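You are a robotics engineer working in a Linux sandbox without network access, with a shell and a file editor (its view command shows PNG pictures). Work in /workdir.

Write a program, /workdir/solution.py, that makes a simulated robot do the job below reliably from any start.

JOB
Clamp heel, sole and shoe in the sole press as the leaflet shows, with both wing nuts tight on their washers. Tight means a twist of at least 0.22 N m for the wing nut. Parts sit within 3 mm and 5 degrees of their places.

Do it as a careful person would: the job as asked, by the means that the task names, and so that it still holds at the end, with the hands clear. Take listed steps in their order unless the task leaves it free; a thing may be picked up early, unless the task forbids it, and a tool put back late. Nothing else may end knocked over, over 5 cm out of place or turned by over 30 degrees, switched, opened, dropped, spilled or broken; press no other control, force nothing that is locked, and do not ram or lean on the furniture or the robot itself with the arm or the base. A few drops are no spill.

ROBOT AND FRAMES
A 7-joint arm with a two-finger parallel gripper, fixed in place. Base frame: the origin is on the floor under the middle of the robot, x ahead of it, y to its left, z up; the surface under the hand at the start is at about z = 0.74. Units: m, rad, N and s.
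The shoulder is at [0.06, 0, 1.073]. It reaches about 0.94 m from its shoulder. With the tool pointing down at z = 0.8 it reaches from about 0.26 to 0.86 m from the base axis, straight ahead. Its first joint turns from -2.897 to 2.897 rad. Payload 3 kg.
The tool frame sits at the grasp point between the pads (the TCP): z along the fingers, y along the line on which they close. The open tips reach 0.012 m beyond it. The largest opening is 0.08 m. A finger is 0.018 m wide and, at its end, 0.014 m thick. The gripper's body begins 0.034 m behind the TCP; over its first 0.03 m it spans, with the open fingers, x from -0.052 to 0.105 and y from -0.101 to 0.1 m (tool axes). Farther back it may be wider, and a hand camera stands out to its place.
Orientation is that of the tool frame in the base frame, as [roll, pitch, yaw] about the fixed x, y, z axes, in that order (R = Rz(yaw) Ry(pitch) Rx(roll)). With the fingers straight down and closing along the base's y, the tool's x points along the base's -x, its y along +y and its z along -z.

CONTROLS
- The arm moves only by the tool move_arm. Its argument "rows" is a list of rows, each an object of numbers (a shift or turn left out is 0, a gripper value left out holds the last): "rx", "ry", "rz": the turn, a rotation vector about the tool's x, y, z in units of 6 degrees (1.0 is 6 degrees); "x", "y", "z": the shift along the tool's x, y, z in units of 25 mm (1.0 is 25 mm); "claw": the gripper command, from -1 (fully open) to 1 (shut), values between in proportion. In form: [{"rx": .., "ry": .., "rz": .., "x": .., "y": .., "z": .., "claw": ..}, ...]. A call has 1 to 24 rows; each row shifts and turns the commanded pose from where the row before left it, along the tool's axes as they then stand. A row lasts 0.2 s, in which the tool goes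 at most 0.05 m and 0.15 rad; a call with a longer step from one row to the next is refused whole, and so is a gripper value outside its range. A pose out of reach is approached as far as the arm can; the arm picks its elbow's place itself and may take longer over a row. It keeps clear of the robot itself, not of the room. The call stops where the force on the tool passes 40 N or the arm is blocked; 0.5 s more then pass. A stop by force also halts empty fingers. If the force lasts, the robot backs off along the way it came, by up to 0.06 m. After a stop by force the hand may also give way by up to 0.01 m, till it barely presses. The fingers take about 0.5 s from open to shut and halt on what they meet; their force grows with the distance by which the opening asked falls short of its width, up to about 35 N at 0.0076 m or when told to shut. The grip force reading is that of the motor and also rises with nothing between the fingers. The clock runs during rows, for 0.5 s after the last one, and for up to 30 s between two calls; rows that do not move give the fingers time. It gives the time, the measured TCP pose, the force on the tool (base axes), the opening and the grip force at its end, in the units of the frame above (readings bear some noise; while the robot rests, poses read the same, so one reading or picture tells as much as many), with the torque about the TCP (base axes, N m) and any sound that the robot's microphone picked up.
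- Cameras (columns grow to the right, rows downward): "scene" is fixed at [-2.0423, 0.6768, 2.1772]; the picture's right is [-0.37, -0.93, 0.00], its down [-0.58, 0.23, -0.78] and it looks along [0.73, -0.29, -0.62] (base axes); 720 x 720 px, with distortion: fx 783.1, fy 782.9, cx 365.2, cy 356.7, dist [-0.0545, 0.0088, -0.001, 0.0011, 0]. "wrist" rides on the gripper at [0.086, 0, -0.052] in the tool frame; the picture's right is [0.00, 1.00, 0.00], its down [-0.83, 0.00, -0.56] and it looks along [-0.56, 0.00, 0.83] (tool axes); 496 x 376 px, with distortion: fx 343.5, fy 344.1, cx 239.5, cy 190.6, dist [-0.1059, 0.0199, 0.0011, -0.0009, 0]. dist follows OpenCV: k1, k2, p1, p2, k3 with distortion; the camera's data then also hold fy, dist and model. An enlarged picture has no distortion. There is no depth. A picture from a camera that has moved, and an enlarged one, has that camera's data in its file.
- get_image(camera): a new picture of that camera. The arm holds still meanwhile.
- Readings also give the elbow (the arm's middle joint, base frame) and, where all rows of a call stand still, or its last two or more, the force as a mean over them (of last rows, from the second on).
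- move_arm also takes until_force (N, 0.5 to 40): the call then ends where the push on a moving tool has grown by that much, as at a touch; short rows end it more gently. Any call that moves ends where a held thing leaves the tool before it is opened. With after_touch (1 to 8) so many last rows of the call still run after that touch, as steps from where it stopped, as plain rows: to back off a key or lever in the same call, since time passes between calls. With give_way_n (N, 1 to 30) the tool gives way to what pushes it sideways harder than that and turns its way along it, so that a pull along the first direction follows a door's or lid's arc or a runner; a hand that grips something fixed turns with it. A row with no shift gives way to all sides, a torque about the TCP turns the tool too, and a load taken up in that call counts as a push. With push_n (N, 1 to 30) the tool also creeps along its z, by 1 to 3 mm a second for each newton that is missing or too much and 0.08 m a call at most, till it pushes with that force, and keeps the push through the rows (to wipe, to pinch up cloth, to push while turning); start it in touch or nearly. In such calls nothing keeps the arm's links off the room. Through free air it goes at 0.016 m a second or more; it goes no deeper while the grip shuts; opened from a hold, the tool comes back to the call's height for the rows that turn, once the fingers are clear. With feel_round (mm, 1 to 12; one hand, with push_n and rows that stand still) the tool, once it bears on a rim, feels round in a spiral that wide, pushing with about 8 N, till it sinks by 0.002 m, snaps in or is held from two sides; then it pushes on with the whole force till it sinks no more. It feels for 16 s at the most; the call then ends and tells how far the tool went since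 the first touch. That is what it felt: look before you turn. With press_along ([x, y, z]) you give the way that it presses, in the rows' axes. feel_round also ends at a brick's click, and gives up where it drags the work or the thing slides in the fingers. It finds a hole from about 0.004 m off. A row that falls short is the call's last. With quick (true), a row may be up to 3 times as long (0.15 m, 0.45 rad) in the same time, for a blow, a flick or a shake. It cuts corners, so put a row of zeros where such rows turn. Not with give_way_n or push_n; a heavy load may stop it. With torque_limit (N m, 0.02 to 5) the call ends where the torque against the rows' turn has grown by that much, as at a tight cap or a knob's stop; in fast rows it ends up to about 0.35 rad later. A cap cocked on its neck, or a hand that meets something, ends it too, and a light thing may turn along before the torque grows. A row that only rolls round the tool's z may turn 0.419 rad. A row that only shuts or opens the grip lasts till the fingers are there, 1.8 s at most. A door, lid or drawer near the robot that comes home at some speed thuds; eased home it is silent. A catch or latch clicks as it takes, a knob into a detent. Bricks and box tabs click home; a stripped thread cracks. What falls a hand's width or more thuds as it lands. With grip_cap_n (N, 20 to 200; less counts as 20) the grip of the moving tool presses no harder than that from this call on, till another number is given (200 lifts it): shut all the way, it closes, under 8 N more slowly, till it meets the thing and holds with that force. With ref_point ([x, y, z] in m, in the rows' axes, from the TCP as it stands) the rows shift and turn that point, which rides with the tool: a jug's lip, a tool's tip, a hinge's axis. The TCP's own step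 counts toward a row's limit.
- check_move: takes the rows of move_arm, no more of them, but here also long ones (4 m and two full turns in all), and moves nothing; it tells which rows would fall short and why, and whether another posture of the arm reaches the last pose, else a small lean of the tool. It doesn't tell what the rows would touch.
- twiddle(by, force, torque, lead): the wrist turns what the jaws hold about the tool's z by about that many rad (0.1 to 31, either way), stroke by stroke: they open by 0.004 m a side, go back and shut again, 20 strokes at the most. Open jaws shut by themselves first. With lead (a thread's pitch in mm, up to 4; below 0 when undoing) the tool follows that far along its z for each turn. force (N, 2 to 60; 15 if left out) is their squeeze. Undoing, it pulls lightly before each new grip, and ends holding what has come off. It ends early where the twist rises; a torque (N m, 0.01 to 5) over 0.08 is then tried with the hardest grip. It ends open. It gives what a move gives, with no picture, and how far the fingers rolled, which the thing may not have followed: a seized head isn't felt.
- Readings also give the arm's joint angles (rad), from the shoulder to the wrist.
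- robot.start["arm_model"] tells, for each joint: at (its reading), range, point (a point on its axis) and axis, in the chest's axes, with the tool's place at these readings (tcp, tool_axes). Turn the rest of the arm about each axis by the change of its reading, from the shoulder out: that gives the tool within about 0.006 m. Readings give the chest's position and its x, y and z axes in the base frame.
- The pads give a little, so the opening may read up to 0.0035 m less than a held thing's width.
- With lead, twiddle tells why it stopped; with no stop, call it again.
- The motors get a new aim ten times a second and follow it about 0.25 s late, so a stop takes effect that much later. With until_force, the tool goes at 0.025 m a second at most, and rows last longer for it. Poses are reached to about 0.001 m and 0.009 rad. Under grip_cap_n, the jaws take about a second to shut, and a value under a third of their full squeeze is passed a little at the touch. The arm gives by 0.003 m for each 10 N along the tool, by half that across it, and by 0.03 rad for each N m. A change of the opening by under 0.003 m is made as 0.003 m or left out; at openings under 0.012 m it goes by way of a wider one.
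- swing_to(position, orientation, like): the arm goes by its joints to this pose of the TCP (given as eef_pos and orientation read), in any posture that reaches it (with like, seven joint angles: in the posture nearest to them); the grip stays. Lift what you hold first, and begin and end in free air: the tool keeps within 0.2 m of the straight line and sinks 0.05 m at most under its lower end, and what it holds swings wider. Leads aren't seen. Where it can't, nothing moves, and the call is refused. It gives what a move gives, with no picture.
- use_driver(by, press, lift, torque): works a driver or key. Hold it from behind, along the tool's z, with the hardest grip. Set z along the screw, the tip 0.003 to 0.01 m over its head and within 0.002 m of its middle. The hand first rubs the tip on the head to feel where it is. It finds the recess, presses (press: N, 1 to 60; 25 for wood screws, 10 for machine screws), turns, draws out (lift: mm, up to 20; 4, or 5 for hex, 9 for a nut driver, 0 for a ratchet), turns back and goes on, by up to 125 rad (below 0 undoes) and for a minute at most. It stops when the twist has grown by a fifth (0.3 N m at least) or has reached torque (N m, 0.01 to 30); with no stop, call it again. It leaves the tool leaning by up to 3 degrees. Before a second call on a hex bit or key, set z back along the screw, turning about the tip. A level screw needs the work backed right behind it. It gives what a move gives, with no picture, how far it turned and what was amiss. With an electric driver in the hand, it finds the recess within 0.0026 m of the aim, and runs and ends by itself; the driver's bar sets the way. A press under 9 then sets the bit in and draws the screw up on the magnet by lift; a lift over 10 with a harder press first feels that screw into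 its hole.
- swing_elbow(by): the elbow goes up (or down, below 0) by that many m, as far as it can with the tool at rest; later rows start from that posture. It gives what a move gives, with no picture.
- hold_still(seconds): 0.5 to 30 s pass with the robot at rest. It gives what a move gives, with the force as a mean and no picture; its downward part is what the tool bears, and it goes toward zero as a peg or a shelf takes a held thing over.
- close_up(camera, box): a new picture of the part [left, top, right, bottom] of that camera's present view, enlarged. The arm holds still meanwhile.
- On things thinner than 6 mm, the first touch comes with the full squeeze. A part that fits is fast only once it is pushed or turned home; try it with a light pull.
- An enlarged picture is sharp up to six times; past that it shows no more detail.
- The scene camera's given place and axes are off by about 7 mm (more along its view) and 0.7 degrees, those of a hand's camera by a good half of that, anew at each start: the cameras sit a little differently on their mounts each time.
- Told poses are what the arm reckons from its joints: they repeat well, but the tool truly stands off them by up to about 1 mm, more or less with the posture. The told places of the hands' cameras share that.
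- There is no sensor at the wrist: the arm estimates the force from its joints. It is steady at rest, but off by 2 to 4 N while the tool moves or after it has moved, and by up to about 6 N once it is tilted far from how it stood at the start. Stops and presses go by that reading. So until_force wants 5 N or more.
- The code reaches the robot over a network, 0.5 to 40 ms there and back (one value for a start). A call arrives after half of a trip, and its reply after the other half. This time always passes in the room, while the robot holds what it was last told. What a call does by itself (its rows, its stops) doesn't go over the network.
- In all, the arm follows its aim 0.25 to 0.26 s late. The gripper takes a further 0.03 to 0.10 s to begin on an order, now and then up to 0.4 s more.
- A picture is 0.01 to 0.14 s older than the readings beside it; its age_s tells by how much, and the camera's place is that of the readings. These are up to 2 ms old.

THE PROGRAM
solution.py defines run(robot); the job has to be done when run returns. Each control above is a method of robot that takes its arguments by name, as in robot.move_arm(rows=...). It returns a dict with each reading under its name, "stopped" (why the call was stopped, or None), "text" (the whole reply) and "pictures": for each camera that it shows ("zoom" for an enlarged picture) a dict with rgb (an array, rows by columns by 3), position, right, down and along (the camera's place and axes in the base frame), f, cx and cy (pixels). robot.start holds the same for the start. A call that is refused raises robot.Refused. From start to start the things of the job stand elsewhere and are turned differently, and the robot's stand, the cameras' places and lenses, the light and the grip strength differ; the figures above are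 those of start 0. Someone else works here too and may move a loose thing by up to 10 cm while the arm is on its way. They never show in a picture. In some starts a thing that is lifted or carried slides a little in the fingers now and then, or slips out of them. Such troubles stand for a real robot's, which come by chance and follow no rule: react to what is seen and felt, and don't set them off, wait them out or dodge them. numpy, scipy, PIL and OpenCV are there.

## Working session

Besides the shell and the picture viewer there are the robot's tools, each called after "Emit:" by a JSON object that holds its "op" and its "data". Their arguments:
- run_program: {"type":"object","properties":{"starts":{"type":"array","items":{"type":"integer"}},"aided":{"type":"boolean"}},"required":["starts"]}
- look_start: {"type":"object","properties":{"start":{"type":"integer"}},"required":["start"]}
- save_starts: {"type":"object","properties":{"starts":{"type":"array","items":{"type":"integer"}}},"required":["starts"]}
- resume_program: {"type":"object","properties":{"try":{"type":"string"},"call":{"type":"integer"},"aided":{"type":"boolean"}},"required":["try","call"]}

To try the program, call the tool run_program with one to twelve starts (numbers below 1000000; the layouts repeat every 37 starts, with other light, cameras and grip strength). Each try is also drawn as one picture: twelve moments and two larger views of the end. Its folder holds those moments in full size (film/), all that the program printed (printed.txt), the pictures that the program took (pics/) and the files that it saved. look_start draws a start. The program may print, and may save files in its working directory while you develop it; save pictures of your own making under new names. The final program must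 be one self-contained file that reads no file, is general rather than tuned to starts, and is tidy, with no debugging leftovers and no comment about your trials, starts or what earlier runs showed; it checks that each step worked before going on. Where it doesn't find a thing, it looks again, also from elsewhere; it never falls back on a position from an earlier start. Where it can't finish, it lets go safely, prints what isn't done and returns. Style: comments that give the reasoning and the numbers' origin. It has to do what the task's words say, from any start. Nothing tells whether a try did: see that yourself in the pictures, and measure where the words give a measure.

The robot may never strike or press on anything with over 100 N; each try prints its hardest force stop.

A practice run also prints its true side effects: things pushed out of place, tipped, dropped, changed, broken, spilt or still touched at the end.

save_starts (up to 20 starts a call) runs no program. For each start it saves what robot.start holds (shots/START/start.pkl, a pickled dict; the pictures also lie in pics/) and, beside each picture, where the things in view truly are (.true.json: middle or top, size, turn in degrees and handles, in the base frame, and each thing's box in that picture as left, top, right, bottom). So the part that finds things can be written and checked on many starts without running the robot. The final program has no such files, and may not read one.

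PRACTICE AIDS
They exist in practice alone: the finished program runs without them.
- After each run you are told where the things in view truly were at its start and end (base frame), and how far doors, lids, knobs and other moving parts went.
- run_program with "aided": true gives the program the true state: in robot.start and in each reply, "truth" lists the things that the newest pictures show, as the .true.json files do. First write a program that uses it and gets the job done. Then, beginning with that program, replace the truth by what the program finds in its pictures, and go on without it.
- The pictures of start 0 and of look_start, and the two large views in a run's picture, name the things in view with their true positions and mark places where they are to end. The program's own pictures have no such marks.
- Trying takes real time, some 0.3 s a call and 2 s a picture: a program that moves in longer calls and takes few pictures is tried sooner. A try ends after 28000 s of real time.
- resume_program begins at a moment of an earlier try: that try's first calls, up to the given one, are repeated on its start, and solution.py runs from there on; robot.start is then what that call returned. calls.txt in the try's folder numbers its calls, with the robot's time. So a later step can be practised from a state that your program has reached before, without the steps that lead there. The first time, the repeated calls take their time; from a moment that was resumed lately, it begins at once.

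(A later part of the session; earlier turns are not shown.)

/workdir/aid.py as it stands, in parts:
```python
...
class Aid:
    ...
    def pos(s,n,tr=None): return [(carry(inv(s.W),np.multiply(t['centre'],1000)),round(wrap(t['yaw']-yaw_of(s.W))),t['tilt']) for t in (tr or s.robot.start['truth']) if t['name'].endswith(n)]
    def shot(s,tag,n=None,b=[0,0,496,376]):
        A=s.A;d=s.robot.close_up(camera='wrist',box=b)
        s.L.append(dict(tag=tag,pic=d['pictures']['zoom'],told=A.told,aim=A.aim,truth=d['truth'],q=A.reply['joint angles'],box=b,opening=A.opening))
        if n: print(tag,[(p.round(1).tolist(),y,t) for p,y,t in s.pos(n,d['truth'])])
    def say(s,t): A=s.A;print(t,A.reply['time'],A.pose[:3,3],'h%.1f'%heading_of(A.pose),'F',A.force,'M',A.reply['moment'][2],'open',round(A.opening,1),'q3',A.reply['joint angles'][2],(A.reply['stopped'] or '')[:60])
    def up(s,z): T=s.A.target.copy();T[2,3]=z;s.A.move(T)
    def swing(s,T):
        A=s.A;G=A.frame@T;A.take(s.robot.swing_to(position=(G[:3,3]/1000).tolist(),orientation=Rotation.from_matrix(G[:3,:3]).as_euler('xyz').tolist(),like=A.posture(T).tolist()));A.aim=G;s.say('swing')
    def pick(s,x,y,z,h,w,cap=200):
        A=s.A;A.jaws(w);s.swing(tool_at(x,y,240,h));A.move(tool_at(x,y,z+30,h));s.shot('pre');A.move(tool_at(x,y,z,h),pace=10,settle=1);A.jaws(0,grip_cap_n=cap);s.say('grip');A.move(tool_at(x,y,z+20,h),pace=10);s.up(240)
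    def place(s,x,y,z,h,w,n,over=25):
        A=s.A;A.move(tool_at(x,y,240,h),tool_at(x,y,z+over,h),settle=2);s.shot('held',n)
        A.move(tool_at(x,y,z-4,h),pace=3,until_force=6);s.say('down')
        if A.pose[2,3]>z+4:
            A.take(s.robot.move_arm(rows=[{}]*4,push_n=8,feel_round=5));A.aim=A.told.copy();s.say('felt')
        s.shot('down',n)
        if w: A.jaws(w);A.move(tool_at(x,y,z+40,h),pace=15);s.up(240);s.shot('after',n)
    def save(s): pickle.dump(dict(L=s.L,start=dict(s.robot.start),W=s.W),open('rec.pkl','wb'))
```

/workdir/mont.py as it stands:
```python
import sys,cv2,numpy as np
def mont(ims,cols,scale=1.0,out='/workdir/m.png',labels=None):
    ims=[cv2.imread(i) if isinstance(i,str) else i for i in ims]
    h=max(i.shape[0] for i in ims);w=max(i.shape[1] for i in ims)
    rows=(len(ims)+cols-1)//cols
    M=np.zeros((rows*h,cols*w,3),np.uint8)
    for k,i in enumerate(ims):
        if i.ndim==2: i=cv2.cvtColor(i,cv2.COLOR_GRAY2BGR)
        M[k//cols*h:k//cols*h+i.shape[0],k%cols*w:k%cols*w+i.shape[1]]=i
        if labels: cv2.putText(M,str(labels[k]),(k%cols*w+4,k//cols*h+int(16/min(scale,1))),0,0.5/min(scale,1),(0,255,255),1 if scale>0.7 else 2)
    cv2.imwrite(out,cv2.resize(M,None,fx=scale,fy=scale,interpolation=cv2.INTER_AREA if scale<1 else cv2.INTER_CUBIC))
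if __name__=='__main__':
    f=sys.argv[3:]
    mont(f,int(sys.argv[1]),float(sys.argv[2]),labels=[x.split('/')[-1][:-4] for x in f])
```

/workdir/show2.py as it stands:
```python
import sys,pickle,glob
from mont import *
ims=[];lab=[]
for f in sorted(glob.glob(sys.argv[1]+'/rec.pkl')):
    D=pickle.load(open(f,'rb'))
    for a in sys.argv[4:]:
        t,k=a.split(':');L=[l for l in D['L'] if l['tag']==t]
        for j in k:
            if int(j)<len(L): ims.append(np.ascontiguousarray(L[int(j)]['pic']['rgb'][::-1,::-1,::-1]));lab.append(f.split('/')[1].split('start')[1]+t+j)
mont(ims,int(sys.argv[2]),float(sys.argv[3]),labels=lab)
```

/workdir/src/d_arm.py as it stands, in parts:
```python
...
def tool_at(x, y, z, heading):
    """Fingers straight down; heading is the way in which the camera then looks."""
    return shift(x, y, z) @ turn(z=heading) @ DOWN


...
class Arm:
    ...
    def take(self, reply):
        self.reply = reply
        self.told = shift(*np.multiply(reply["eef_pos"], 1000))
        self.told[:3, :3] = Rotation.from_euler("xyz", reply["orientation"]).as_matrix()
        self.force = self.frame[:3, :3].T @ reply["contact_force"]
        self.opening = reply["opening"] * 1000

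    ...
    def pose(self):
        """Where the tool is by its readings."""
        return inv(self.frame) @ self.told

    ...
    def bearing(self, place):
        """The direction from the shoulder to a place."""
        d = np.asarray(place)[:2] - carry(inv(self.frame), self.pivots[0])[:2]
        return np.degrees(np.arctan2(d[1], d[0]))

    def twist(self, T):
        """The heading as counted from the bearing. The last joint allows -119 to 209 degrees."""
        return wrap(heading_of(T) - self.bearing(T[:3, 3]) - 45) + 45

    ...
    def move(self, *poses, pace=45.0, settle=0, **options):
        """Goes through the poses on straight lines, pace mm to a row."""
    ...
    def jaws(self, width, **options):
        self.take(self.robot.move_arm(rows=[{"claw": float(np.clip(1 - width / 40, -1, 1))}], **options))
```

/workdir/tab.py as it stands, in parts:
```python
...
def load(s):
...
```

Emit:
{"op": "run_program", "data": {"starts": [2,28,27], "aided": true}}

```text
start 2: the program ran to its end; ended at 37 s after 25 calls; force stops 0; side effects: none; picture: runs/012_start2/film.png
truly, at the start (base frame, m): heel block middle [0.651, 0.2, 0.765], turned 45.0 degrees; leather sole middle [0.16, 0.592, 0.76], turned 45.0 degrees; small patent shoe middle [0.242, 0.511, 0.784], turned 45.0 degrees; press bar middle [0.341, 0.256, 0.789], turned -45.0 degrees; press washer middle [0.712, 0.139, 0.758], turned -45.0 degrees; press washer middle [0.67, 0.097, 0.758], turned -45.0 degrees; wing nut middle [0.573, 0.132, 0.76], turned 138.0 degrees; wing nut middle [0.721, 0.233, 0.76], turned 1.0 degrees; press board middle [0.419, 0.334, 0.772], turned -45.0 degrees; sole press middle [0.461, 0.376, 0.821], turned -45.0 degrees
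truly, at the end (base frame, m): leather sole middle [0.16, 0.592, 0.76], turned 45.0 degrees; small patent shoe middle [0.242, 0.511, 0.784], turned 45.0 degrees; press bar middle [0.341, 0.256, 0.789], turned -45.0 degrees; press board middle [0.419, 0.334, 0.772], turned -45.0 degrees; sole press middle [0.461, 0.376, 0.821], turned -45.0 degrees
swing 4.0 [-208.4  -60.   280.1] h-0.1 F [-0.5 -0.5 -2.2] M -0.06 open 80.2 q3 0.04 
swing 8.5 [-249.6 -219.8  279.5] h90.0 F [ 0.4 -1.1 -0.1] M 0.05 open 80.2 q3 -0.061 
no 90 75 129.47614258001397
no 0 60 205.61329843310614
no 0 75 145.0052852861652
swing 15.6 [-75.8 -59.5 280. ] h-179.9 F [-0.4 -1.8 -1.5] M -0.14 open 80.2 q3 -0.044 
swing 19.8 [-250.3   61.3  279.7] h-90.0 F [ 0.8 -1.5 -0.3] M -0.04 open 80.2 q3 0.065 
swing 28.7 [-377.5 -187.4  279.8] h45.0 F [ 1.6 -0.9  2.2] M 0.19 open 80.2 q3 0.094 
swing 35.3 [-123.3 -187.3  280.4] h135.0 F [-0.4 -1.3 -1.4] M -0.05 open 80.2 q3 0.014

start 28: the program ran to its end; ended at 91 s after 85 calls; force stops 1, the hardest at 40 N; side effects: none; picture: runs/012_start28/film.png
truly, at the start (base frame, m): heel block middle [0.757, 0.235, 0.765], turned 45.0 degrees; leather sole middle [0.266, 0.628, 0.76], turned 45.0 degrees; small patent shoe middle [0.348, 0.546, 0.784], turned 45.0 degrees; press bar middle [0.447, 0.291, 0.789], turned -45.0 degrees; press washer middle [0.818, 0.175, 0.758], turned -45.0 degrees; press washer middle [0.776, 0.132, 0.758], turned -45.0 degrees; wing nut middle [0.665, 0.153, 0.76], turned -104.0 degrees; wing nut middle [0.728, 0.037, 0.76], turned -163.0 degrees; press board middle [0.525, 0.369, 0.772], turned -45.0 degrees; sole press middle [0.567, 0.412, 0.821], turned -45.0 degrees
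truly, at the end (base frame, m): heel block middle [0.757, 0.235, 0.765], turned 45.0 degrees; leather sole middle [0.266, 0.628, 0.76], turned 45.0 degrees; small patent shoe middle [0.373, 0.519, 0.784], turned 43.0 degrees; press bar middle [0.447, 0.291, 0.789], turned -45.0 degrees; press washer middle [0.818, 0.175, 0.758], turned -45.0 degrees; press washer middle [0.776, 0.132, 0.758], turned -45.0 degrees; wing nut middle [0.728, 0.037, 0.76], turned -163.0 degrees; press board middle [0.525, 0.369, 0.772], turned -45.0 degrees; sole press middle [0.567, 0.412, 0.821], turned -45.0 degrees
swing 2.5 [-250.4  -59.9  159.7] h90.1 F [0.8 0.1 0.6] M 0.05 open 80.1 q3 0.033 
grip -66 64 7.3 [-251.9 -125.4   66.6] h90.0 F [ 0.4 -0.8  5.4] M 0.07 open 27.0 q3 0.045 
g [([-249.3, -59.1, 35.3], 88, 0)]
lift 11.1 [-250.8 -126.1  104.2] h89.9 F [ 0.8  0.1 -2.8] M -0.12 open 10.8 q3 0.054 
l [([-249.3, -64.8, 49.3], 90, 8)]
swing 15.8 [-249.9  -59.4  160.2] h89.9 F [ 1.2 -0.6  0.6] M 0.07 open 79.5 q3 0.021 
grip -66 54 20.6 [-253.5 -126.7   56.6] h90.9 F [-0.6 -0.8  4.7] M -0.1 open 35.4 q3 0.037 
g [([-252.1, -60.6, 35.3], 89, 0)]
lift 24.3 [-252.8 -127.7   94.2] h90.9 F [ 0.6  0.4 -3.7] M -0.04 open 10.8 q3 0.045 
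l [([-252.8, -64.1, 43.3], 91, 5)]
swing 29.0 [-250.1  -59.8  159.3] h90.1 F [ 0.3 -0.6  0.3] M 0.06 open 79.8 q3 0.051 
grip -66 44 34.1 [-254.4 -128.6   46.1] h91.4 F [0.1 0.1 3.7] M 0.13 open 44.7 q3 0.03 
g [([-255.0, -62.0, 35.3], 90, 0)]
lift 36.1 [-253.8 -128.5   82.7] h91.0 F [ 1.3 -1.7 -0.2] M 0.01 open 10.8 q3 0.04 stopped in row 8: the force on the tool passed its limit at 
l [([-254.2, -61.3, 37.3], 91, 4)]
swing 40.3 [-249.9  -59.8  159.6] h90.3 F [ 1.7 -0.   0.8] M 0.11 open 79.8 q3 0.047 
grip -40 64 45.1 [-256.8 -100.4   66.7] h91.3 F [ 2.1 -0.   5.9] M 0.11 open 25.5 q3 0.058 
g [([-255.0, -60.6, 35.3], 89, 0)]
lift 48.8 [-256.5 -100.9  104. ] h91.0 F [ 0.6  0.6 -3.9] M -0.06 open 10.8 q3 0.03 
l [([-249.3, -62.0, 60.3], 91, 16)]
swing 53.6 [-249.9  -60.1  160. ] h90.0 F [ 1.8 -0.   0.2] M 0.05 open 79.2 q3 0.037 
grip -40 54 58.2 [-262.4 -101.1   55. ] h90.2 F [1.5 1.1 3.6] M 0.14 open 35.4 q3 0.045 
g [([-261.3, -61.3, 35.3], 90, 0)]
lift 60.0 [-262.1 -101.4   94.2] h90.0 F [ 0.4 -0.4 -0.2] M 0.07 open 0.0 q3 0.054 stopped in row 8: the held thing left the tool; the commande
l [([-244.4, -64.1, 35.3], 88, 0)]
swing 64.4 [-250.1  -60.3  159.9] h90.1 F [ 0.8 -0.4  0.5] M -0.04 open 80.1 q3 0.021 
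grip -40 40 69.5 [-226.8 -102.7   39.7] h94.1 F [ 0.8 -0.8  1.8] M 0.17 open 45.0 q3 0.033 
g [([-228.8, -62.7, 35.3], 94, 0)]
lift 73.3 [-226.9 -102.6   79.8] h94.1 F [ 1.6  0.2 -3.5] M -0.12 open 45.0 q3 0.042 
l [([-228.8, -62.7, 75.3], 94, 0)]
swing 78.4 [-249.9  -59.3  160.2] h89.9 F [-0.1  0.   0.8] M -0.01 open 79.8 q3 0.026 
grip -25 62 83.2 [-229.   -86.6   62.7] h94.1 F [ 0.4 -0.8  2.9] M 0.22 open 29.1 q3 0.037 
g [([-228.8, -62.7, 35.3], 94, 0)]
lift 86.9 [-228.4  -87.3  102.1] h94.1 F [ 1.1 -0.2 -3.3] M 0.02 open 10.8 q3 0.045 
l [([-216.8, -63.4, 60.3], 90, 22)]

start 27: the program ran to its end; ended at 63 s after 61 calls; force stops 0; side effects: none; picture: runs/012_start27/film.png
truly, at the start (base frame, m): heel block middle [0.581, 0.2, 0.765], turned 45.0 degrees; leather sole middle [0.089, 0.592, 0.76], turned 45.0 degrees; small patent shoe middle [0.171, 0.511, 0.784], turned 45.0 degrees; press bar middle [0.301, 0.262, 0.765], turned 129.0 degrees; press washer middle [0.641, 0.139, 0.758], turned -45.0 degrees; press washer middle [0.599, 0.097, 0.758], turned -45.0 degrees; wing nut middle [0.426, 0.064, 0.76], turned -178.0 degrees; wing nut middle [0.672, 0.198, 0.76], turned 82.0 degrees; sole press middle [0.39, 0.376, 0.821], turned -45.0 degrees; press board middle [0.348, 0.334, 0.772], turned -45.0 degrees; sole press leaflet middle [0.56, 0.576, 0.873], turned -51.0 degrees
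truly, at the end (base frame, m): heel block middle [0.581, 0.2, 0.765], turned 45.0 degrees; leather sole middle [0.089, 0.592, 0.76], turned 45.0 degrees; small patent shoe middle [0.168, 0.509, 0.784], turned 48.0 degrees; press bar middle [0.301, 0.262, 0.765], turned 129.0 degrees; press washer middle [0.641, 0.139, 0.758], turned -45.0 degrees; press washer middle [0.599, 0.097, 0.758], turned -45.0 degrees; wing nut middle [0.426, 0.064, 0.76], turned -178.0 degrees; wing nut middle [0.672, 0.198, 0.76], turned 82.0 degrees; press board middle [0.348, 0.334, 0.772], turned -45.0 degrees; sole press middle [0.39, 0.376, 0.821], turned -45.0 degrees; sole press leaflet middle [0.56, 0.576, 0.873], turned -51.0 degrees
swing 2.3 [-250.   -60.   159.6] h90.0 F [-0.9 -0.5  1.1] M 0.14 open 80.0 q3 0.038 
grip -10 38 7.6 [-251.4  -69.9   38.1] h89.9 F [-0.7  0.   1.8] M 0.17 open 51.1 q3 0.038 
g [([-249.7, -60.5, 35.3], 90, 0)]
lift 9.1 [-251.5  -69.2   68.9] h89.9 F [ 2.1 -6.1 16.2] M 0.01 open 22.2 q3 0.047 stopped in row 5: the held thing left the tool; the commande
l [([-249.7, -57.6, 35.3], 91, 0)]
swing 13.6 [-249.5  -59.8  160. ] h89.8 F [-2.3 -2.2 -0.4] M 0.1 open 80.0 q3 0.075 
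grip 0 36 18.8 [-253.2  -58.3   35.9] h91.3 F [-1.6 -1.   0.5] M 0.12 open 55.0 q3 0.033 
g [([-251.8, -58.3, 35.3], 91, 0)]
lift 20.2 [-253.9  -53.3   68.9] h91.2 F [ 0.9  2.3 29.7] M 0.07 open 0.0 q3 0.037 stopped in row 4: the held thing left the tool; the commande
l [([-252.5, -57.6, 35.3], 91, 0)]
swing 24.3 [-249.9  -59.5  160.3] h90.1 F [-0.6 -0.2 -0.4] M 0.03 open 80.0 q3 0.066 
grip 45 22 29.8 [-253.5  -13.2   22.1] h91.0 F [-1.1 -0.6  1.1] M 0.16 open 71.8 q3 0.023 
g [([-253.2, -59.8, 35.3], 91, 0)]
lift 33.6 [-253.7  -13.2   61.9] h91.1 F [-1.  -1.8 -2.4] M 0.09 open 71.4 q3 0.03 
l [([-251.1, -63.3, 62.3], 92, 15)]
swing 38.8 [-249.9  -59.8  160.1] h90.0 F [-2.9 -0.6  0.6] M 0.07 open 80.0 q3 0.077 
grip -25 38 44.1 [-252.3  -84.3   38.2] h93.0 F [-0.3 -0.8  0.3] M 0.04 open 46.8 q3 0.033 
g [([-251.8, -59.8, 35.3], 93, 0)]
lift 47.6 [-252.   -84.3   77.6] h93.0 F [-0.7 -1.4 -3.8] M -0.03 open 46.8 q3 0.049 
l [([-251.1, -59.0, 74.3], 93, 0)]
swing 53.1 [-250.3  -59.6  159.8] h90.2 F [-1.1 -0.6 -0.9] M 0.04 open 80.0 q3 0.07 
grip -52 58 58.1 [-250.3 -110.8   59.2] h93.2 F [-2.1 -0.6  3.2] M 0.08 open 32.4 q3 0.054 
g [([-250.4, -58.3, 35.3], 91, 0)]
lift 59.6 [-249.2 -111.3   97.8] h93.1 F [-0.8 -0.5 -1.4] M 0.01 open 0.0 q3 0.068 stopped in row 6: the held thing left the tool; the commande
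l [([-251.1, -63.3, 35.3], 93, 0)]
```

```bash
cd /workdir && cat runs/012_start2[78]/printed.txt | grep -v swing | cut -c1-90; python show2.py 'runs/012_start2' 3 1 shoe:012345678
```

```text
grip -10 38 7.6 [-251.4  -69.9   38.1] h89.9 F [-0.7  0.   1.8] M 0.17 open 51.1 q3 0.038 
g [([-249.7, -60.5, 35.3], 90, 0)]
lift 9.1 [-251.5  -69.2   68.9] h89.9 F [ 2.1 -6.1 16.2] M 0.01 open 22.2 q3 0.047 stopped
l [([-249.7, -57.6, 35.3], 91, 0)]
grip 0 36 18.8 [-253.2  -58.3   35.9] h91.3 F [-1.6 -1.   0.5] M 0.12 open 55.0 q3 0.033 
g [([-251.8, -58.3, 35.3], 91, 0)]
lift 20.2 [-253.9  -53.3   68.9] h91.2 F [ 0.9  2.3 29.7] M 0.07 open 0.0 q3 0.037 stopped
l [([-252.5, -57.6, 35.3], 91, 0)]
grip 45 22 29.8 [-253.5  -13.2   22.1] h91.0 F [-1.1 -0.6  1.1] M 0.16 open 71.8 q3 0.023 
g [([-253.2, -59.8, 35.3], 91, 0)]
lift 33.6 [-253.7  -13.2   61.9] h91.1 F [-1.  -1.8 -2.4] M 0.09 open 71.4 q3 0.03 
l [([-251.1, -63.3, 62.3], 92, 15)]
grip -25 38 44.1 [-252.3  -84.3   38.2] h93.0 F [-0.3 -0.8  0.3] M 0.04 open 46.8 q3 0.033
g [([-251.8, -59.8, 35.3], 93, 0)]
lift 47.6 [-252.   -84.3   77.6] h93.0 F [-0.7 -1.4 -3.8] M -0.03 open 46.8 q3 0.049 
l [([-251.1, -59.0, 74.3], 93, 0)]
grip -52 58 58.1 [-250.3 -110.8   59.2] h93.2 F [-2.1 -0.6  3.2] M 0.08 open 32.4 q3 0.054
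g [([-250.4, -58.3, 35.3], 91, 0)]
lift 59.6 [-249.2 -111.3   97.8] h93.1 F [-0.8 -0.5 -1.4] M 0.01 open 0.0 q3 0.068 stopped
l [([-251.1, -63.3, 35.3], 93, 0)]
grip -66 64 7.3 [-251.9 -125.4   66.6] h90.0 F [ 0.4 -0.8  5.4] M 0.07 open 27.0 q3 0.045 
g [([-249.3, -59.1, 35.3], 88, 0)]
lift 11.1 [-250.8 -126.1  104.2] h89.9 F [ 0.8  0.1 -2.8] M -0.12 open 10.8 q3 0.054 
l [([-249.3, -64.8, 49.3], 90, 8)]
grip -66 54 20.6 [-253.5 -126.7   56.6] h90.9 F [-0.6 -0.8  4.7] M -0.1 open 35.4 q3 0.037
g [([-252.1, -60.6, 35.3], 89, 0)]
lift 24.3 [-252.8 -127.7   94.2] h90.9 F [ 0.6  0.4 -3.7] M -0.04 open 10.8 q3 0.045 
l [([-252.8, -64.1, 43.3], 91, 5)]
grip -66 44 34.1 [-254.4 -128.6   46.1] h91.4 F [0.1 0.1 3.7] M 0.13 open 44.7 q3 0.03 
g [([-255.0, -62.0, 35.3], 90, 0)]
lift 36.1 [-253.8 -128.5   82.7] h91.0 F [ 1.3 -1.7 -0.2] M 0.01 open 10.8 q3 0.04 stopped
l [([-254.2, -61.3, 37.3], 91, 4)]
grip -40 64 45.1 [-256.8 -100.4   66.7] h91.3 F [ 2.1 -0.   5.9] M 0.11 open 25.5 q3 0.058
g [([-255.0, -60.6, 35.3], 89, 0)]
lift 48.8 [-256.5 -100.9  104. ] h91.0 F [ 0.6  0.6 -3.9] M -0.06 open 10.8 q3 0.03 
l [([-249.3, -62.0, 60.3], 91, 16)]
grip -40 54 58.2 [-262.4 -101.1   55. ] h90.2 F [1.5 1.1 3.6] M 0.14 open 35.4 q3 0.045 
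g [([-261.3, -61.3, 35.3], 90, 0)]
lift 60.0 [-262.1 -101.4   94.2] h90.0 F [ 0.4 -0.4 -0.2] M 0.07 open 0.0 q3 0.054 stopped
l [([-244.4, -64.1, 35.3], 88, 0)]
grip -40 40 69.5 [-226.8 -102.7   39.7] h94.1 F [ 0.8 -0.8  1.8] M 0.17 open 45.0 q3 0.033
g [([-228.8, -62.7, 35.3], 94, 0)]
lift 73.3 [-226.9 -102.6   79.8] h94.1 F [ 1.6  0.2 -3.5] M -0.12 open 45.0 q3 0.042 
l [([-228.8, -62.7, 75.3], 94, 0)]
grip -25 62 83.2 [-229.   -86.6   62.7] h94.1 F [ 0.4 -0.8  2.9] M 0.22 open 29.1 q3 0.037
g [([-228.8, -62.7, 35.3], 94, 0)]
lift 86.9 [-228.4  -87.3  102.1] h94.1 F [ 1.1 -0.2 -3.3] M 0.02 open 10.8 q3 0.045 
l [([-216.8, -63.4, 60.3], 90, 22)]
```

View /workdir/m.png

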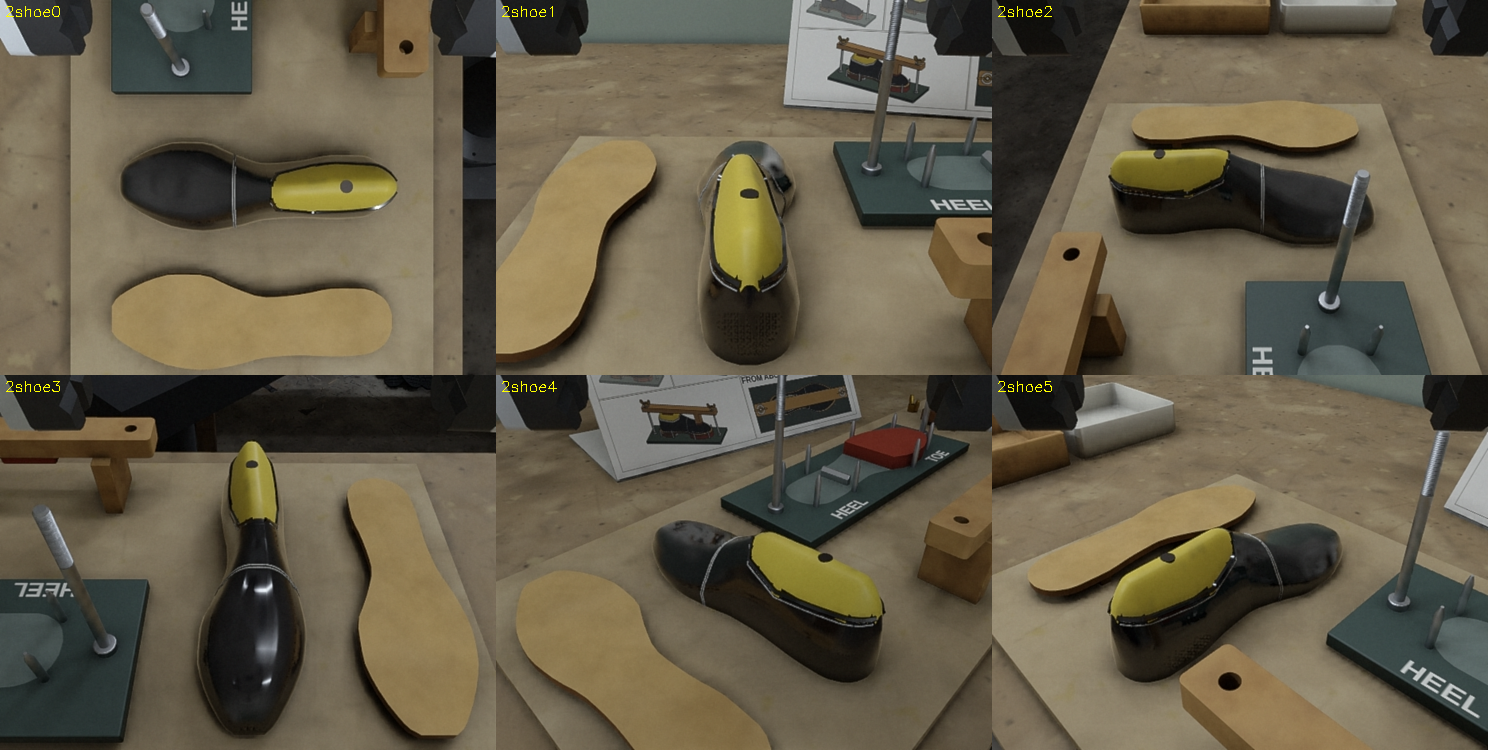

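```bash
cd /workdir && cat > solution.py <<'EOF'
import sys; sys.path.insert(0,"/workdir")
from aid import *
def run(robot):
    S=Aid(robot);A=S.A;pos,pick,place=S.pos,S.pick,S.place
    try:
        S.up(260)
        p,y,t=pos('heel block')[0];pick(p[0],p[1]+5,8+15,y,75);place(335,-150,15,0,75,'block');pick(335,-150,15,180,75);place(-82,0.6,14+15,180,68,'block',40)
        p,y,t=pos('leather sole')[0];pick(p[0]-4.5,p[1]-15,8+8,y+180,70,20);place(-15,4.5,30+8,180,62,'sole')
        p,y,t=pos('shoe')[0];A.jaws(75);S.swing(tool_at(p[0]-3,p[1]-35,240,270));A.move(tool_at(p[0]-3,p[1]-35,45,270));A.move(tool_at(p[0]-3,p[1]-35,25,270),pace=2,until_force=6);S.say('palm');z=A.pose[2,3]+1
        S.up(240);pick(p[0]-3,p[1]-35,z,y+180,75);place(-35,3,36+z,180,70,'shoe')
        p,y,t=pos('bar')[0];pick(p[0],p[1],56+12,y+180,55);place(0,0,114+12,180,45,'bar',38)
        for k,x in enumerate((150,-150)):
            p,y,t=pos('washer')[k];pick(p[0],p[1],9+8,90,42);place(x,0,133+8+3,90,34,'washer',18)
        for x in (150,-150): S.swing(tool_at(x,-10,200,90));S.shot('stack','')
        p,y,t=pos('nut')[0];h=y
        if not -60<A.twist(tool_at(*p,h))<150: h+=180
        pick(p[0],p[1],15,h,40);place(150,0,145+15,A.bearing([150,0])+185,0,'nut',8)
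    finally: S.save()
EOF
sed -i "s/;A.aim=G;s.say('swing')/;A.aim=G/" aid.py
```

```text
(no output)
```

Emit:
{"op": "run_program", "data": {"starts": [2], "aided": true}}

```text
start 2: the program ran to its end; ended at 176 s after 135 calls; force stops 0; side effects: pr nut0 is still touched; picture: runs/013_start2/film.png
truly, at the start (base frame, m): heel block middle [0.651, 0.2, 0.765], turned 45.0 degrees; leather sole middle [0.16, 0.592, 0.76], turned 45.0 degrees; small patent shoe middle [0.242, 0.511, 0.784], turned 45.0 degrees; press bar middle [0.341, 0.256, 0.789], turned -45.0 degrees; press washer middle [0.712, 0.139, 0.758], turned -45.0 degrees; press washer middle [0.67, 0.097, 0.758], turned -45.0 degrees; wing nut middle [0.573, 0.132, 0.76], turned 138.0 degrees; wing nut middle [0.721, 0.233, 0.76], turned 1.0 degrees; press board middle [0.419, 0.334, 0.772], turned -45.0 degrees; sole press middle [0.461, 0.376, 0.821], turned -45.0 degrees
truly, at the end (base frame, m): heel block middle [0.401, 0.438, 0.771], turned -46.0 degrees; leather sole middle [0.463, 0.376, 0.782], turned -45.0 degrees; small patent shoe middle [0.462, 0.377, 0.82], turned -45.0 degrees; press bar middle [0.462, 0.375, 0.848], turned -45.0 degrees; press washer middle [0.567, 0.27, 0.883], turned -2.0 degrees; wing nut middle [0.567, 0.27, 0.903], turned -147.0 degrees; sole press middle [0.461, 0.376, 0.821], turned -45.0 degrees; press board middle [0.419, 0.334, 0.772], turned -45.0 degrees; sole press leaflet middle [0.66, 0.549, 0.873], turned -55.0 degrees
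 53.8 [-370.3  -75.5   16.3] h-90.0 F [-0.4 -1.6  0.2] M 0.09 open 53.6 q3 0.056 
held [([0.8, 0.6, 59.3], 0, 0)]
down 62.0 [-15.2   5.9  56.8] h179.9 F [-0.4 -0.6  0.8] M -0.1 open 52.1 q3 -0.223 stopped in row 5: the force on the tool changed by as much a
felt 71.8 [-17.9   5.2  38.2] h-177.8 F [ 0.2 -2.2  2. ] M 0.03 open 52.1 q3 -0.213 stopped in row 4: it sank and bears again, or is held from t
down [([1.5, 1.3, 33.3], 0, 0)]
after [([1.5, 1.3, 33.3], 0, 0)]
palm 81.6 [-253.   -95.1   36.8] h-90.2 F [-1.6 -2.1  0.7] M 0.09 open 74.9 q3 0.0 stopped in row 6: the force on the tool changed by as much a
grip 89.0 [-253.3  -94.6   38.2] h-90.2 F [ 0.6 -1.6 -0.7] M -0.09 open 44.5 q3 0.028 
held [([0.1, 1.3, 96.3], 0, 0)]
down 98.3 [-35.2   4.   74.3] h179.8 F [-0.3 -1.  -1.2] M -0.01 open 44.5 q3 -0.134 stopped in row 10: the force on the tool changed by as much 
down [([0.1, 1.3, 71.3], 0, 0)]
after [([0.1, 1.3, 71.3], 0, 0)]
grip 108.5 [  -0.1 -169.6   68.1] h-180.0 F [-1.8 -1.7  2.9] M -0.06 open 31.9 q3 0.007 
held [([0.1, -0.2, 136.3], 0, 0)]
down 116.3 [  0.3   0.6 126.7] h-180.0 F [-0.5 -0.8  0.4] M 0.08 open 31.9 q3 0.045 stopped in row 14: the force on the tool changed by as much 
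down [([0.8, 0.6, 99.3], 0, 0)]
after [([0.8, 0.6, 99.3], 0, 0)]
grip 126.7 [345.    9.7  17.4] h89.9 F [-1.3 -0.8  0.1] M -0.01 open 24.3 q3 0.005 
held [([150.7, 0.6, 154.3], 43, 0), ([345.2, -49.6, 9.3], 0, 0)]
down 133.6 [150.4  -0.  145.4] h89.9 F [-0.1 -1.1  0.2] M 0.01 open 24.7 q3 0.119 stopped in row 8: the force on the tool changed by as much a
down [([150.7, 0.6, 137.3], 43, 0), ([345.2, -49.6, 9.3], 0, 0)]
after [([150.7, 0.6, 134.3], 43, 0), ([345.2, -49.6, 9.3], 0, 0)]
grip 144.6 [345.5 -49.3  17.3] h90.0 F [0.4 0.1 1.9] M -0.04 open 24.7 q3 0.017 
held [([150.7, 0.6, 134.3], 43, 0), ([-149.8, -0.2, 154.3], 20, 0)]
down 153.1 [-150.3    0.3  145.1] h90.0 F [-0.8 -1.7  2.3] M 0.04 open 23.2 q3 0.384 stopped in row 8: the force on the tool changed by as much a
down [([150.0, -0.2, 134.3], 42, 0), ([-149.8, -0.2, 136.3], 20, 0)]
after [([150.0, -0.2, 134.3], 43, 0), ([-149.8, -0.2, 134.3], 20, 0)]
grip 168.3 [251.6 -93.6  15.6] h-177.1 F [ 0.3 -1.4  1. ] M -0.02 open 16.0 q3 -0.091 
held [([150.7, -0.9, 164.3], -102, 0), ([285.1, 82.6, 11.3], 46, 0)]
down 175.7 [149.7  -0.1 158. ] h-102.1 F [-0.8 -2.2  0.8] M 0.05 open 16.0 q3 0.01 stopped in row 4: the force on the tool changed by as much a
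down [([150.0, -0.2, 154.3], -102, 0), ([285.1, 82.6, 11.3], 46, 0)]
```

```bash
cd /workdir; head -27 runs/013_start2/printed.txt | cut -c1-100; python show2.py 'runs/013_start2' 3 1 held:23567 after:34 stack:01
```

```text
grip 8.9 [258.7  15.1  23.5] h90.0 F [-0.3 -0.8  0.5] M -0.04 open 56.6 q3 0.007 
held [([330.3, -150.8, 33.3], 0, 0)]
down 18.7 [ 335.6 -149.2   15.5] h-0.2 F [ 1.3 -2.1  0.4] M 0.0 open 56.6 q3 -0.14 stopped in row 10
down [([331.0, -150.1, 8.3], 0, 0)]
after [([331.0, -150.1, 8.3], 0, 0)]
grip 32.5 [ 335.3 -150.3   15.2] h179.9 F [-0.2 -1.2  0.3] M -0.02 open 56.6 q3 0.017 
held [([-86.2, 1.3, 61.3], -1, 0)]
down 42.5 [-82.2   1.5  29.2] h-180.0 F [-0.1 -0.8  2.3] M 0.04 open 56.6 q3 0.279 stopped in row 15
down [([-86.2, 1.3, 22.3], -1, 0)]
after [([-86.2, 1.3, 22.3], -1, 0)]
grip 53.8 [-370.3  -75.5   16.3] h-90.0 F [-0.4 -1.6  0.2] M 0.09 open 53.6 q3 0.056 
held [([0.8, 0.6, 59.3], 0, 0)]
down 62.0 [-15.2   5.9  56.8] h179.9 F [-0.4 -0.6  0.8] M -0.1 open 52.1 q3 -0.223 stopped in row 5:
felt 71.8 [-17.9   5.2  38.2] h-177.8 F [ 0.2 -2.2  2. ] M 0.03 open 52.1 q3 -0.213 stopped in row 4
down [([1.5, 1.3, 33.3], 0, 0)]
after [([1.5, 1.3, 33.3], 0, 0)]
palm 81.6 [-253.   -95.1   36.8] h-90.2 F [-1.6 -2.1  0.7] M 0.09 open 74.9 q3 0.0 stopped in row 6:
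grip 89.0 [-253.3  -94.6   38.2] h-90.2 F [ 0.6 -1.6 -0.7] M -0.09 open 44.5 q3 0.028 
held [([0.1, 1.3, 96.3], 0, 0)]
down 98.3 [-35.2   4.   74.3] h179.8 F [-0.3 -1.  -1.2] M -0.01 open 44.5 q3 -0.134 stopped in row 1
down [([0.1, 1.3, 71.3], 0, 0)]
after [([0.1, 1.3, 71.3], 0, 0)]
grip 108.5 [  -0.1 -169.6   68.1] h-180.0 F [-1.8 -1.7  2.9] M -0.06 open 31.9 q3 0.007 
held [([0.1, -0.2, 136.3], 0, 0)]
down 116.3 [  0.3   0.6 126.7] h-180.0 F [-0.5 -0.8  0.4] M 0.08 open 31.9 q3 0.045 stopped in row 1
down [([0.8, 0.6, 99.3], 0, 0)]
after [([0.8, 0.6, 99.3], 0, 0)]
```

View /workdir/m.png

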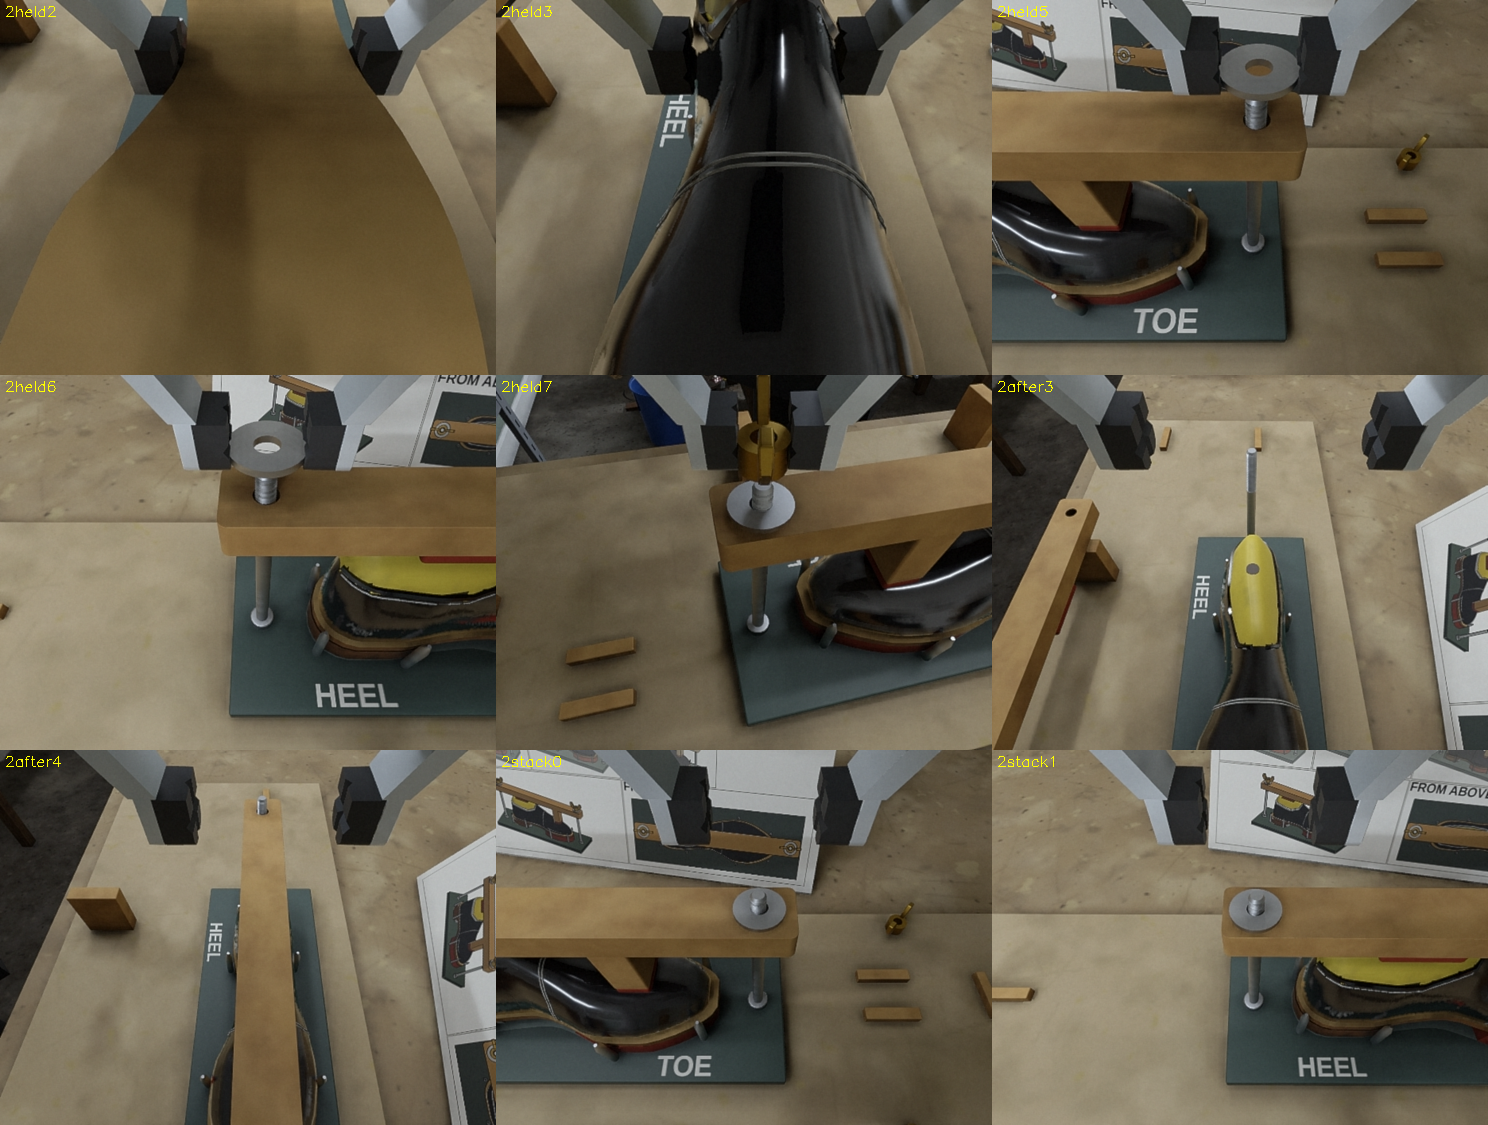

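```bash
cd /workdir && cp solution.py aided_stack.py && cat > solution.py <<'EOF'
import sys; sys.path.insert(0,"/workdir")
from aid import *
def run(robot):
    S=Aid(robot,pickle.load(open('/workdir/runs/013_start2/rec.pkl','rb'))['W']);A=S.A
    def roll(deg,step,dz=0,**o):
        n=int(np.ceil(abs(deg)/step));A.take(robot.move_arm(rows=[dict(rz=deg/n/6,z=dz/n/25)]*n,**o));A.aim=A.told.copy()
    try:
        roll(270,15,push_n=5,torque_limit=0.25);S.say('first');S.shot('n','nut')
        for i in range(20):
            A.jaws(52);roll(-180,23);A.jaws(0);S.say('shut')
            roll(180,8,**(dict(push_n=4) if i<2 else dict(dz=0.625)),torque_limit=0.25);S.say('turn');S.shot('n','nut')
            if A.reply['stopped']: print(A.reply['text']);break
        for i in range(12):
            roll(4,2);A.take(robot.hold_still(seconds=1));S.say('tight');S.shot('n','nut')
            if abs(A.reply['moment'][2])>0.8: break
        A.jaws(52);S.say('open');S.up(240);S.shot('end','')
    finally: S.save()
EOF
```

```text
(no output)
```

Emit:
{"op": "resume_program", "data": {"try": "013_start2", "call": 135, "aided": true}}

```text
start 2: the program ran to its end; ended at 354 s after 99 calls; force stops 0; side effects: none; picture: runs/014_start2/film.png
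truly, at the start (base frame, m): heel block middle [0.651, 0.2, 0.765], turned 45.0 degrees; leather sole middle [0.16, 0.592, 0.76], turned 45.0 degrees; small patent shoe middle [0.242, 0.511, 0.784], turned 45.0 degrees; press bar middle [0.341, 0.256, 0.789], turned -45.0 degrees; press washer middle [0.712, 0.139, 0.758], turned -45.0 degrees; press washer middle [0.67, 0.097, 0.758], turned -45.0 degrees; wing nut middle [0.573, 0.132, 0.76], turned 138.0 degrees; wing nut middle [0.721, 0.233, 0.76], turned 1.0 degrees; press board middle [0.419, 0.334, 0.772], turned -45.0 degrees; sole press middle [0.461, 0.376, 0.821], turned -45.0 degrees
truly, at the end (base frame, m): heel block middle [0.401, 0.438, 0.771], turned -46.0 degrees; leather sole middle [0.462, 0.377, 0.782], turned -45.0 degrees; small patent shoe middle [0.461, 0.378, 0.82], turned -45.0 degrees; press bar middle [0.461, 0.377, 0.852], turned -45.0 degrees; press washer middle [0.568, 0.27, 0.879], turned -4.0 degrees; press washer middle [0.356, 0.482, 0.896], turned -25.0 degrees; wing nut middle [0.567, 0.27, 0.892], turned -103.0 degrees; wing nut middle [0.721, 0.233, 0.76], turned 1.0 degrees; sole press middle [0.461, 0.376, 0.821], turned -45.0 degrees; press board middle [0.419, 0.334, 0.772], turned -45.0 degrees; sole press leaflet middle [0.66, 0.549, 0.873], turned -55.0 degrees
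 F [ 0.3 -2.7  0.9] M 0.02 open 16.0 q3 0.103 
turn 299.0 [149.8   0.1 149.9] h-12.9 F [-0.1 -1.6  0. ] M -0.04 open 16.0 q3 -0.344 
n [([150.0, -0.2, 145.3], -13, 0), ([285.1, 82.6, 11.3], 46, 0)]
shut 303.0 [149.9  -0.1 150.8] h167.1 F [-0.8 -3.5 -0.9] M 0.02 open 16.0 q3 0.119 
turn 308.1 [150.2  -0.  150.1] h-12.9 F [-0.5 -1.9  0.5] M -0.06 open 16.0 q3 -0.374 
n [([150.0, -0.2, 145.3], 167, 0), ([285.1, 82.6, 11.3], 46, 0)]
shut 312.2 [149.9   0.1 150.5] h167.2 F [-0.7 -2.7 -1.1] M -0.04 open 16.0 q3 0.089 
turn 318.5 [150.1   0.1 149.8] h-13.1 F [ 0.1 -0.1 -0.9] M 0.04 open 16.0 q3 -0.367 
n [([150.0, -0.2, 144.3], -13, 0), ([285.1, 82.6, 11.3], 46, 0)]
shut 322.5 [150.1   0.1 150.5] h167.1 F [-0.1 -3.5 -0.1] M -0.02 open 15.6 q3 0.089 
turn 328.0 [150.2   0.1 149.9] h-13.3 F [-3.  -2.7  0.8] M -0.04 open 15.6 q3 -0.367 
n [([150.0, -0.2, 144.3], 166, 0), ([285.1, 82.6, 11.3], 46, 0)]
shut 332.2 [149.9   0.2 150.6] h167.1 F [-2.  -1.8  0.9] M -0.02 open 15.6 q3 0.093 
turn 337.8 [150.    0.1 150.1] h-13.3 F [-0.1 -1.5  1. ] M 0.04 open 15.6 q3 -0.363 
n [([150.0, -0.2, 143.3], -14, 0), ([285.1, 82.6, 11.3], 46, 0)]
shut 341.8 [149.9   0.1 150.6] h166.8 F [-0.1 -2.8  0.8] M -0.03 open 15.6 q3 0.093 
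turn 344.7 [149.9   0.2 150.4] h97.4 F [-1.  -0.3  1.3] M -0.06 open 14.8 q3 -0.059 stopped in row 10: the torque grew by the amount asked; the 
n [([150.0, -0.2, 143.3], -56, 0), ([285.1, 82.6, 11.3], 46, 0)]
time: 344.7
eef_pos: [0.5672, 0.2703, 0.8991]
orientation: [3.142, 0.0, -2.227]
contact_force: [-0.9, 0.5, 1.3]
moment: [-0.03, -0.09, -0.06]
opening: 0.0148
grasp_force: 44.0
joint angles: [0.548, 0.318, -0.059, 2.128, 0.028, 0.698, -0.445]
elbow: [0.214, 0.0881, 1.3471]
joints allow a turn about the tool's z of: [3.142, -3.84]
chest position: [0.0, 0.0001, 1.0729]
chest axes: [[1.0, 0.0, 0.0], [0.0, 1.0, 0.0], [0.0, 0.0, 1.0]]
stopped in row 10: the torque grew by the amount asked; the commanded pose is now the measured one
tight 347.2 [150.    0.3 150.4] h94.1 F [ 2.  -1.3  0.1] M 0.36 open 14.8 q3 -0.066 
n [([150.0, -0.2, 143.3], -59, 0), ([285.1, 82.6, 11.3], 46, 0)]
tight 349.7 [150.    0.1 150.5] h90.1 F [-0.5 -2.5  1.9] M 0.34 open 15.2 q3 -0.077 
n [([150.0, -0.2, 143.3], -59, 0), ([285.1, 82.6, 11.3], 46, 0)]
tight 352.2 [149.9   0.1 150.4] h87.2 F [-0.7 -1.6 -0.2] M 0.97 open 15.6 q3 -0.082 
n [([150.0, -0.2, 143.3], -59, 0), ([285.1, 82.6, 11.3], 46, 0)]
open 353.1 [150.   -0.  150.4] h85.2 F [-1.3 -1.   1. ] M -0.1 open 51.7 q3 -0.087
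```

```bash
cd /workdir; cat runs/014*/printed.txt | sed 's/, (\[285.*//' | cut -c1-110 | head -60
```

```text
first 179.9 [150.1   0.3 156.9] h-11.9 F [-1.6 -2.1  1.8] M 0.01 open 16.0 q3 -0.557 
n [([150.0, -0.2, 153.3], -11, 0)
shut 183.9 [149.9   0.3 155.5] h168.3 F [-0.7 -1.6  0. ] M 0.03 open 16.0 q3 -0.061 
turn 189.0 [149.5   0.2 154.8] h-12.0 F [-2.2 -2.2  5.6] M -0.06 open 16.0 q3 -0.457 
n [([150.0, -0.2, 152.3], 169, 0)
shut 193.7 [150.3   0.3 153.1] h168.3 F [ 0.3 -2.1 -0.8] M -0.09 open 16.0 q3 0.014 
turn 201.6 [149.5   0.8 152.6] h-12.1 F [-3.4 -4.4  5. ] M 0.06 open 16.0 q3 -0.387 
n [([150.0, -0.2, 152.3], -11, 0)
shut 206.4 [149.9   0.3 150.7] h168.2 F [-0.6 -2.1 -0.3] M -0.03 open 16.0 q3 0.079 
turn 212.3 [149.7   0.5 150.3] h-12.0 F [ 0.1 -1.9  0.5] M -0.01 open 16.0 q3 -0.365 
n [([150.0, -0.2, 151.3], 168, 0)
shut 216.4 [149.9   0.3 150.6] h168.0 F [ 0.7 -2.7 -0.8] M -0.03 open 16.0 q3 0.096 
turn 222.3 [149.8   0.2 150. ] h-12.1 F [-1.1  0.6  0.2] M -0.05 open 16.0 q3 -0.361 
n [([150.0, -0.2, 151.3], -12, 0)
shut 226.3 [150.   -0.  150.7] h167.9 F [-0.4 -0.2  0.6] M 0.01 open 16.0 q3 0.099 
turn 231.8 [149.7   0.3 150. ] h-12.3 F [-0.6 -1.8 -1.2] M 0.07 open 16.0 q3 -0.347 
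n [([150.0, -0.2, 150.3], 168, 0)
shut 235.8 [149.9   0.1 151. ] h167.8 F [ 0.5 -0.5  0.4] M 0.06 open 16.0 q3 0.079 
turn 241.0 [149.9   0.1 150.1] h-12.6 F [-0.4 -0.3  1.1] M -0.07 open 16.0 q3 -0.374 
n [([150.0, -0.2, 149.3], -12, 0)
shut 245.0 [150.2  -0.2 150.5] h167.8 F [-0.2 -1.2  1.3] M -0.09 open 16.0 q3 0.084 
turn 251.8 [149.6   0.1 149.9] h-12.5 F [-1.9 -0.6 -1.7] M 0.07 open 16.0 q3 -0.372 
n [([150.0, -0.2, 149.3], 168, 0)
shut 255.8 [150.   -0.  150.7] h167.8 F [-0.7 -2.3  0.4] M 0.03 open 16.0 q3 0.093 
turn 260.9 [149.9   0.1 150.1] h-12.7 F [-1.8 -0.3  0.6] M -0.1 open 16.0 q3 -0.354 
n [([150.0, -0.2, 148.3], -13, 0)
shut 265.0 [149.5   0.3 150.7] h167.6 F [-1.1 -3.5 -1.1] M 0.07 open 16.0 q3 0.105 
turn 270.1 [150.2  -0.  150.2] h-12.7 F [-0.1  0.1  0.4] M 0.01 open 16.0 q3 -0.386 
n [([150.0, -0.2, 147.3], 167, 0)
shut 274.4 [149.9  -0.1 151.2] h167.5 F [-0.9 -1.1 -0.8] M -0.05 open 16.0 q3 0.084 
turn 279.5 [149.9  -0.1 150.3] h-12.6 F [-0.4 -1.6  0.8] M 0.05 open 16.0 q3 -0.365 
n [([150.0, -0.2, 147.3], -13, 0)
shut 283.9 [149.8   0.1 150.7] h167.5 F [-0.1 -1.  -0.6] M -0.05 open 16.0 q3 0.098 
turn 289.9 [150.1  -0.2 150.1] h-12.9 F [-0.6 -1.6 -0.1] M -0.1 open 16.0 q3 -0.356 
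n [([150.0, -0.2, 146.3], 167, 0)
shut 293.9 [150.   -0.2 150.9] h167.3 F [ 0.3 -2.7  0.9] M 0.02 open 16.0 q3 0.103 
turn 299.0 [149.8   0.1 149.9] h-12.9 F [-0.1 -1.6  0. ] M -0.04 open 16.0 q3 -0.344 
n [([150.0, -0.2, 145.3], -13, 0)
shut 303.0 [149.9  -0.1 150.8] h167.1 F [-0.8 -3.5 -0.9] M 0.02 open 16.0 q3 0.119 
turn 308.1 [150.2  -0.  150.1] h-12.9 F [-0.5 -1.9  0.5] M -0.06 open 16.0 q3 -0.374 
n [([150.0, -0.2, 145.3], 167, 0)
shut 312.2 [149.9   0.1 150.5] h167.2 F [-0.7 -2.7 -1.1] M -0.04 open 16.0 q3 0.089 
turn 318.5 [150.1   0.1 149.8] h-13.1 F [ 0.1 -0.1 -0.9] M 0.04 open 16.0 q3 -0.367 
n [([150.0, -0.2, 144.3], -13, 0)
shut 322.5 [150.1   0.1 150.5] h167.1 F [-0.1 -3.5 -0.1] M -0.02 open 15.6 q3 0.089 
turn 328.0 [150.2   0.1 149.9] h-13.3 F [-3.  -2.7  0.8] M -0.04 open 15.6 q3 -0.367 
n [([150.0, -0.2, 144.3], 166, 0)
shut 332.2 [149.9   0.2 150.6] h167.1 F [-2.  -1.8  0.9] M -0.02 open 15.6 q3 0.093 
turn 337.8 [150.    0.1 150.1] h-13.3 F [-0.1 -1.5  1. ] M 0.04 open 15.6 q3 -0.363 
n [([150.0, -0.2, 143.3], -14, 0)
shut 341.8 [149.9   0.1 150.6] h166.8 F [-0.1 -2.8  0.8] M -0.03 open 15.6 q3 0.093 
turn 344.7 [149.9   0.2 150.4] h97.4 F [-1.  -0.3  1.3] M -0.06 open 14.8 q3 -0.059 stopped in row 10: the tor
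n [([150.0, -0.2, 143.3], -56, 0)
time: 344.7
eef_pos: [0.5672, 0.2703, 0.8991]
orientation: [3.142, 0.0, -2.227]
contact_force: [-0.9, 0.5, 1.3]
moment: [-0.03, -0.09, -0.06]
opening: 0.0148
grasp_force: 44.0
```

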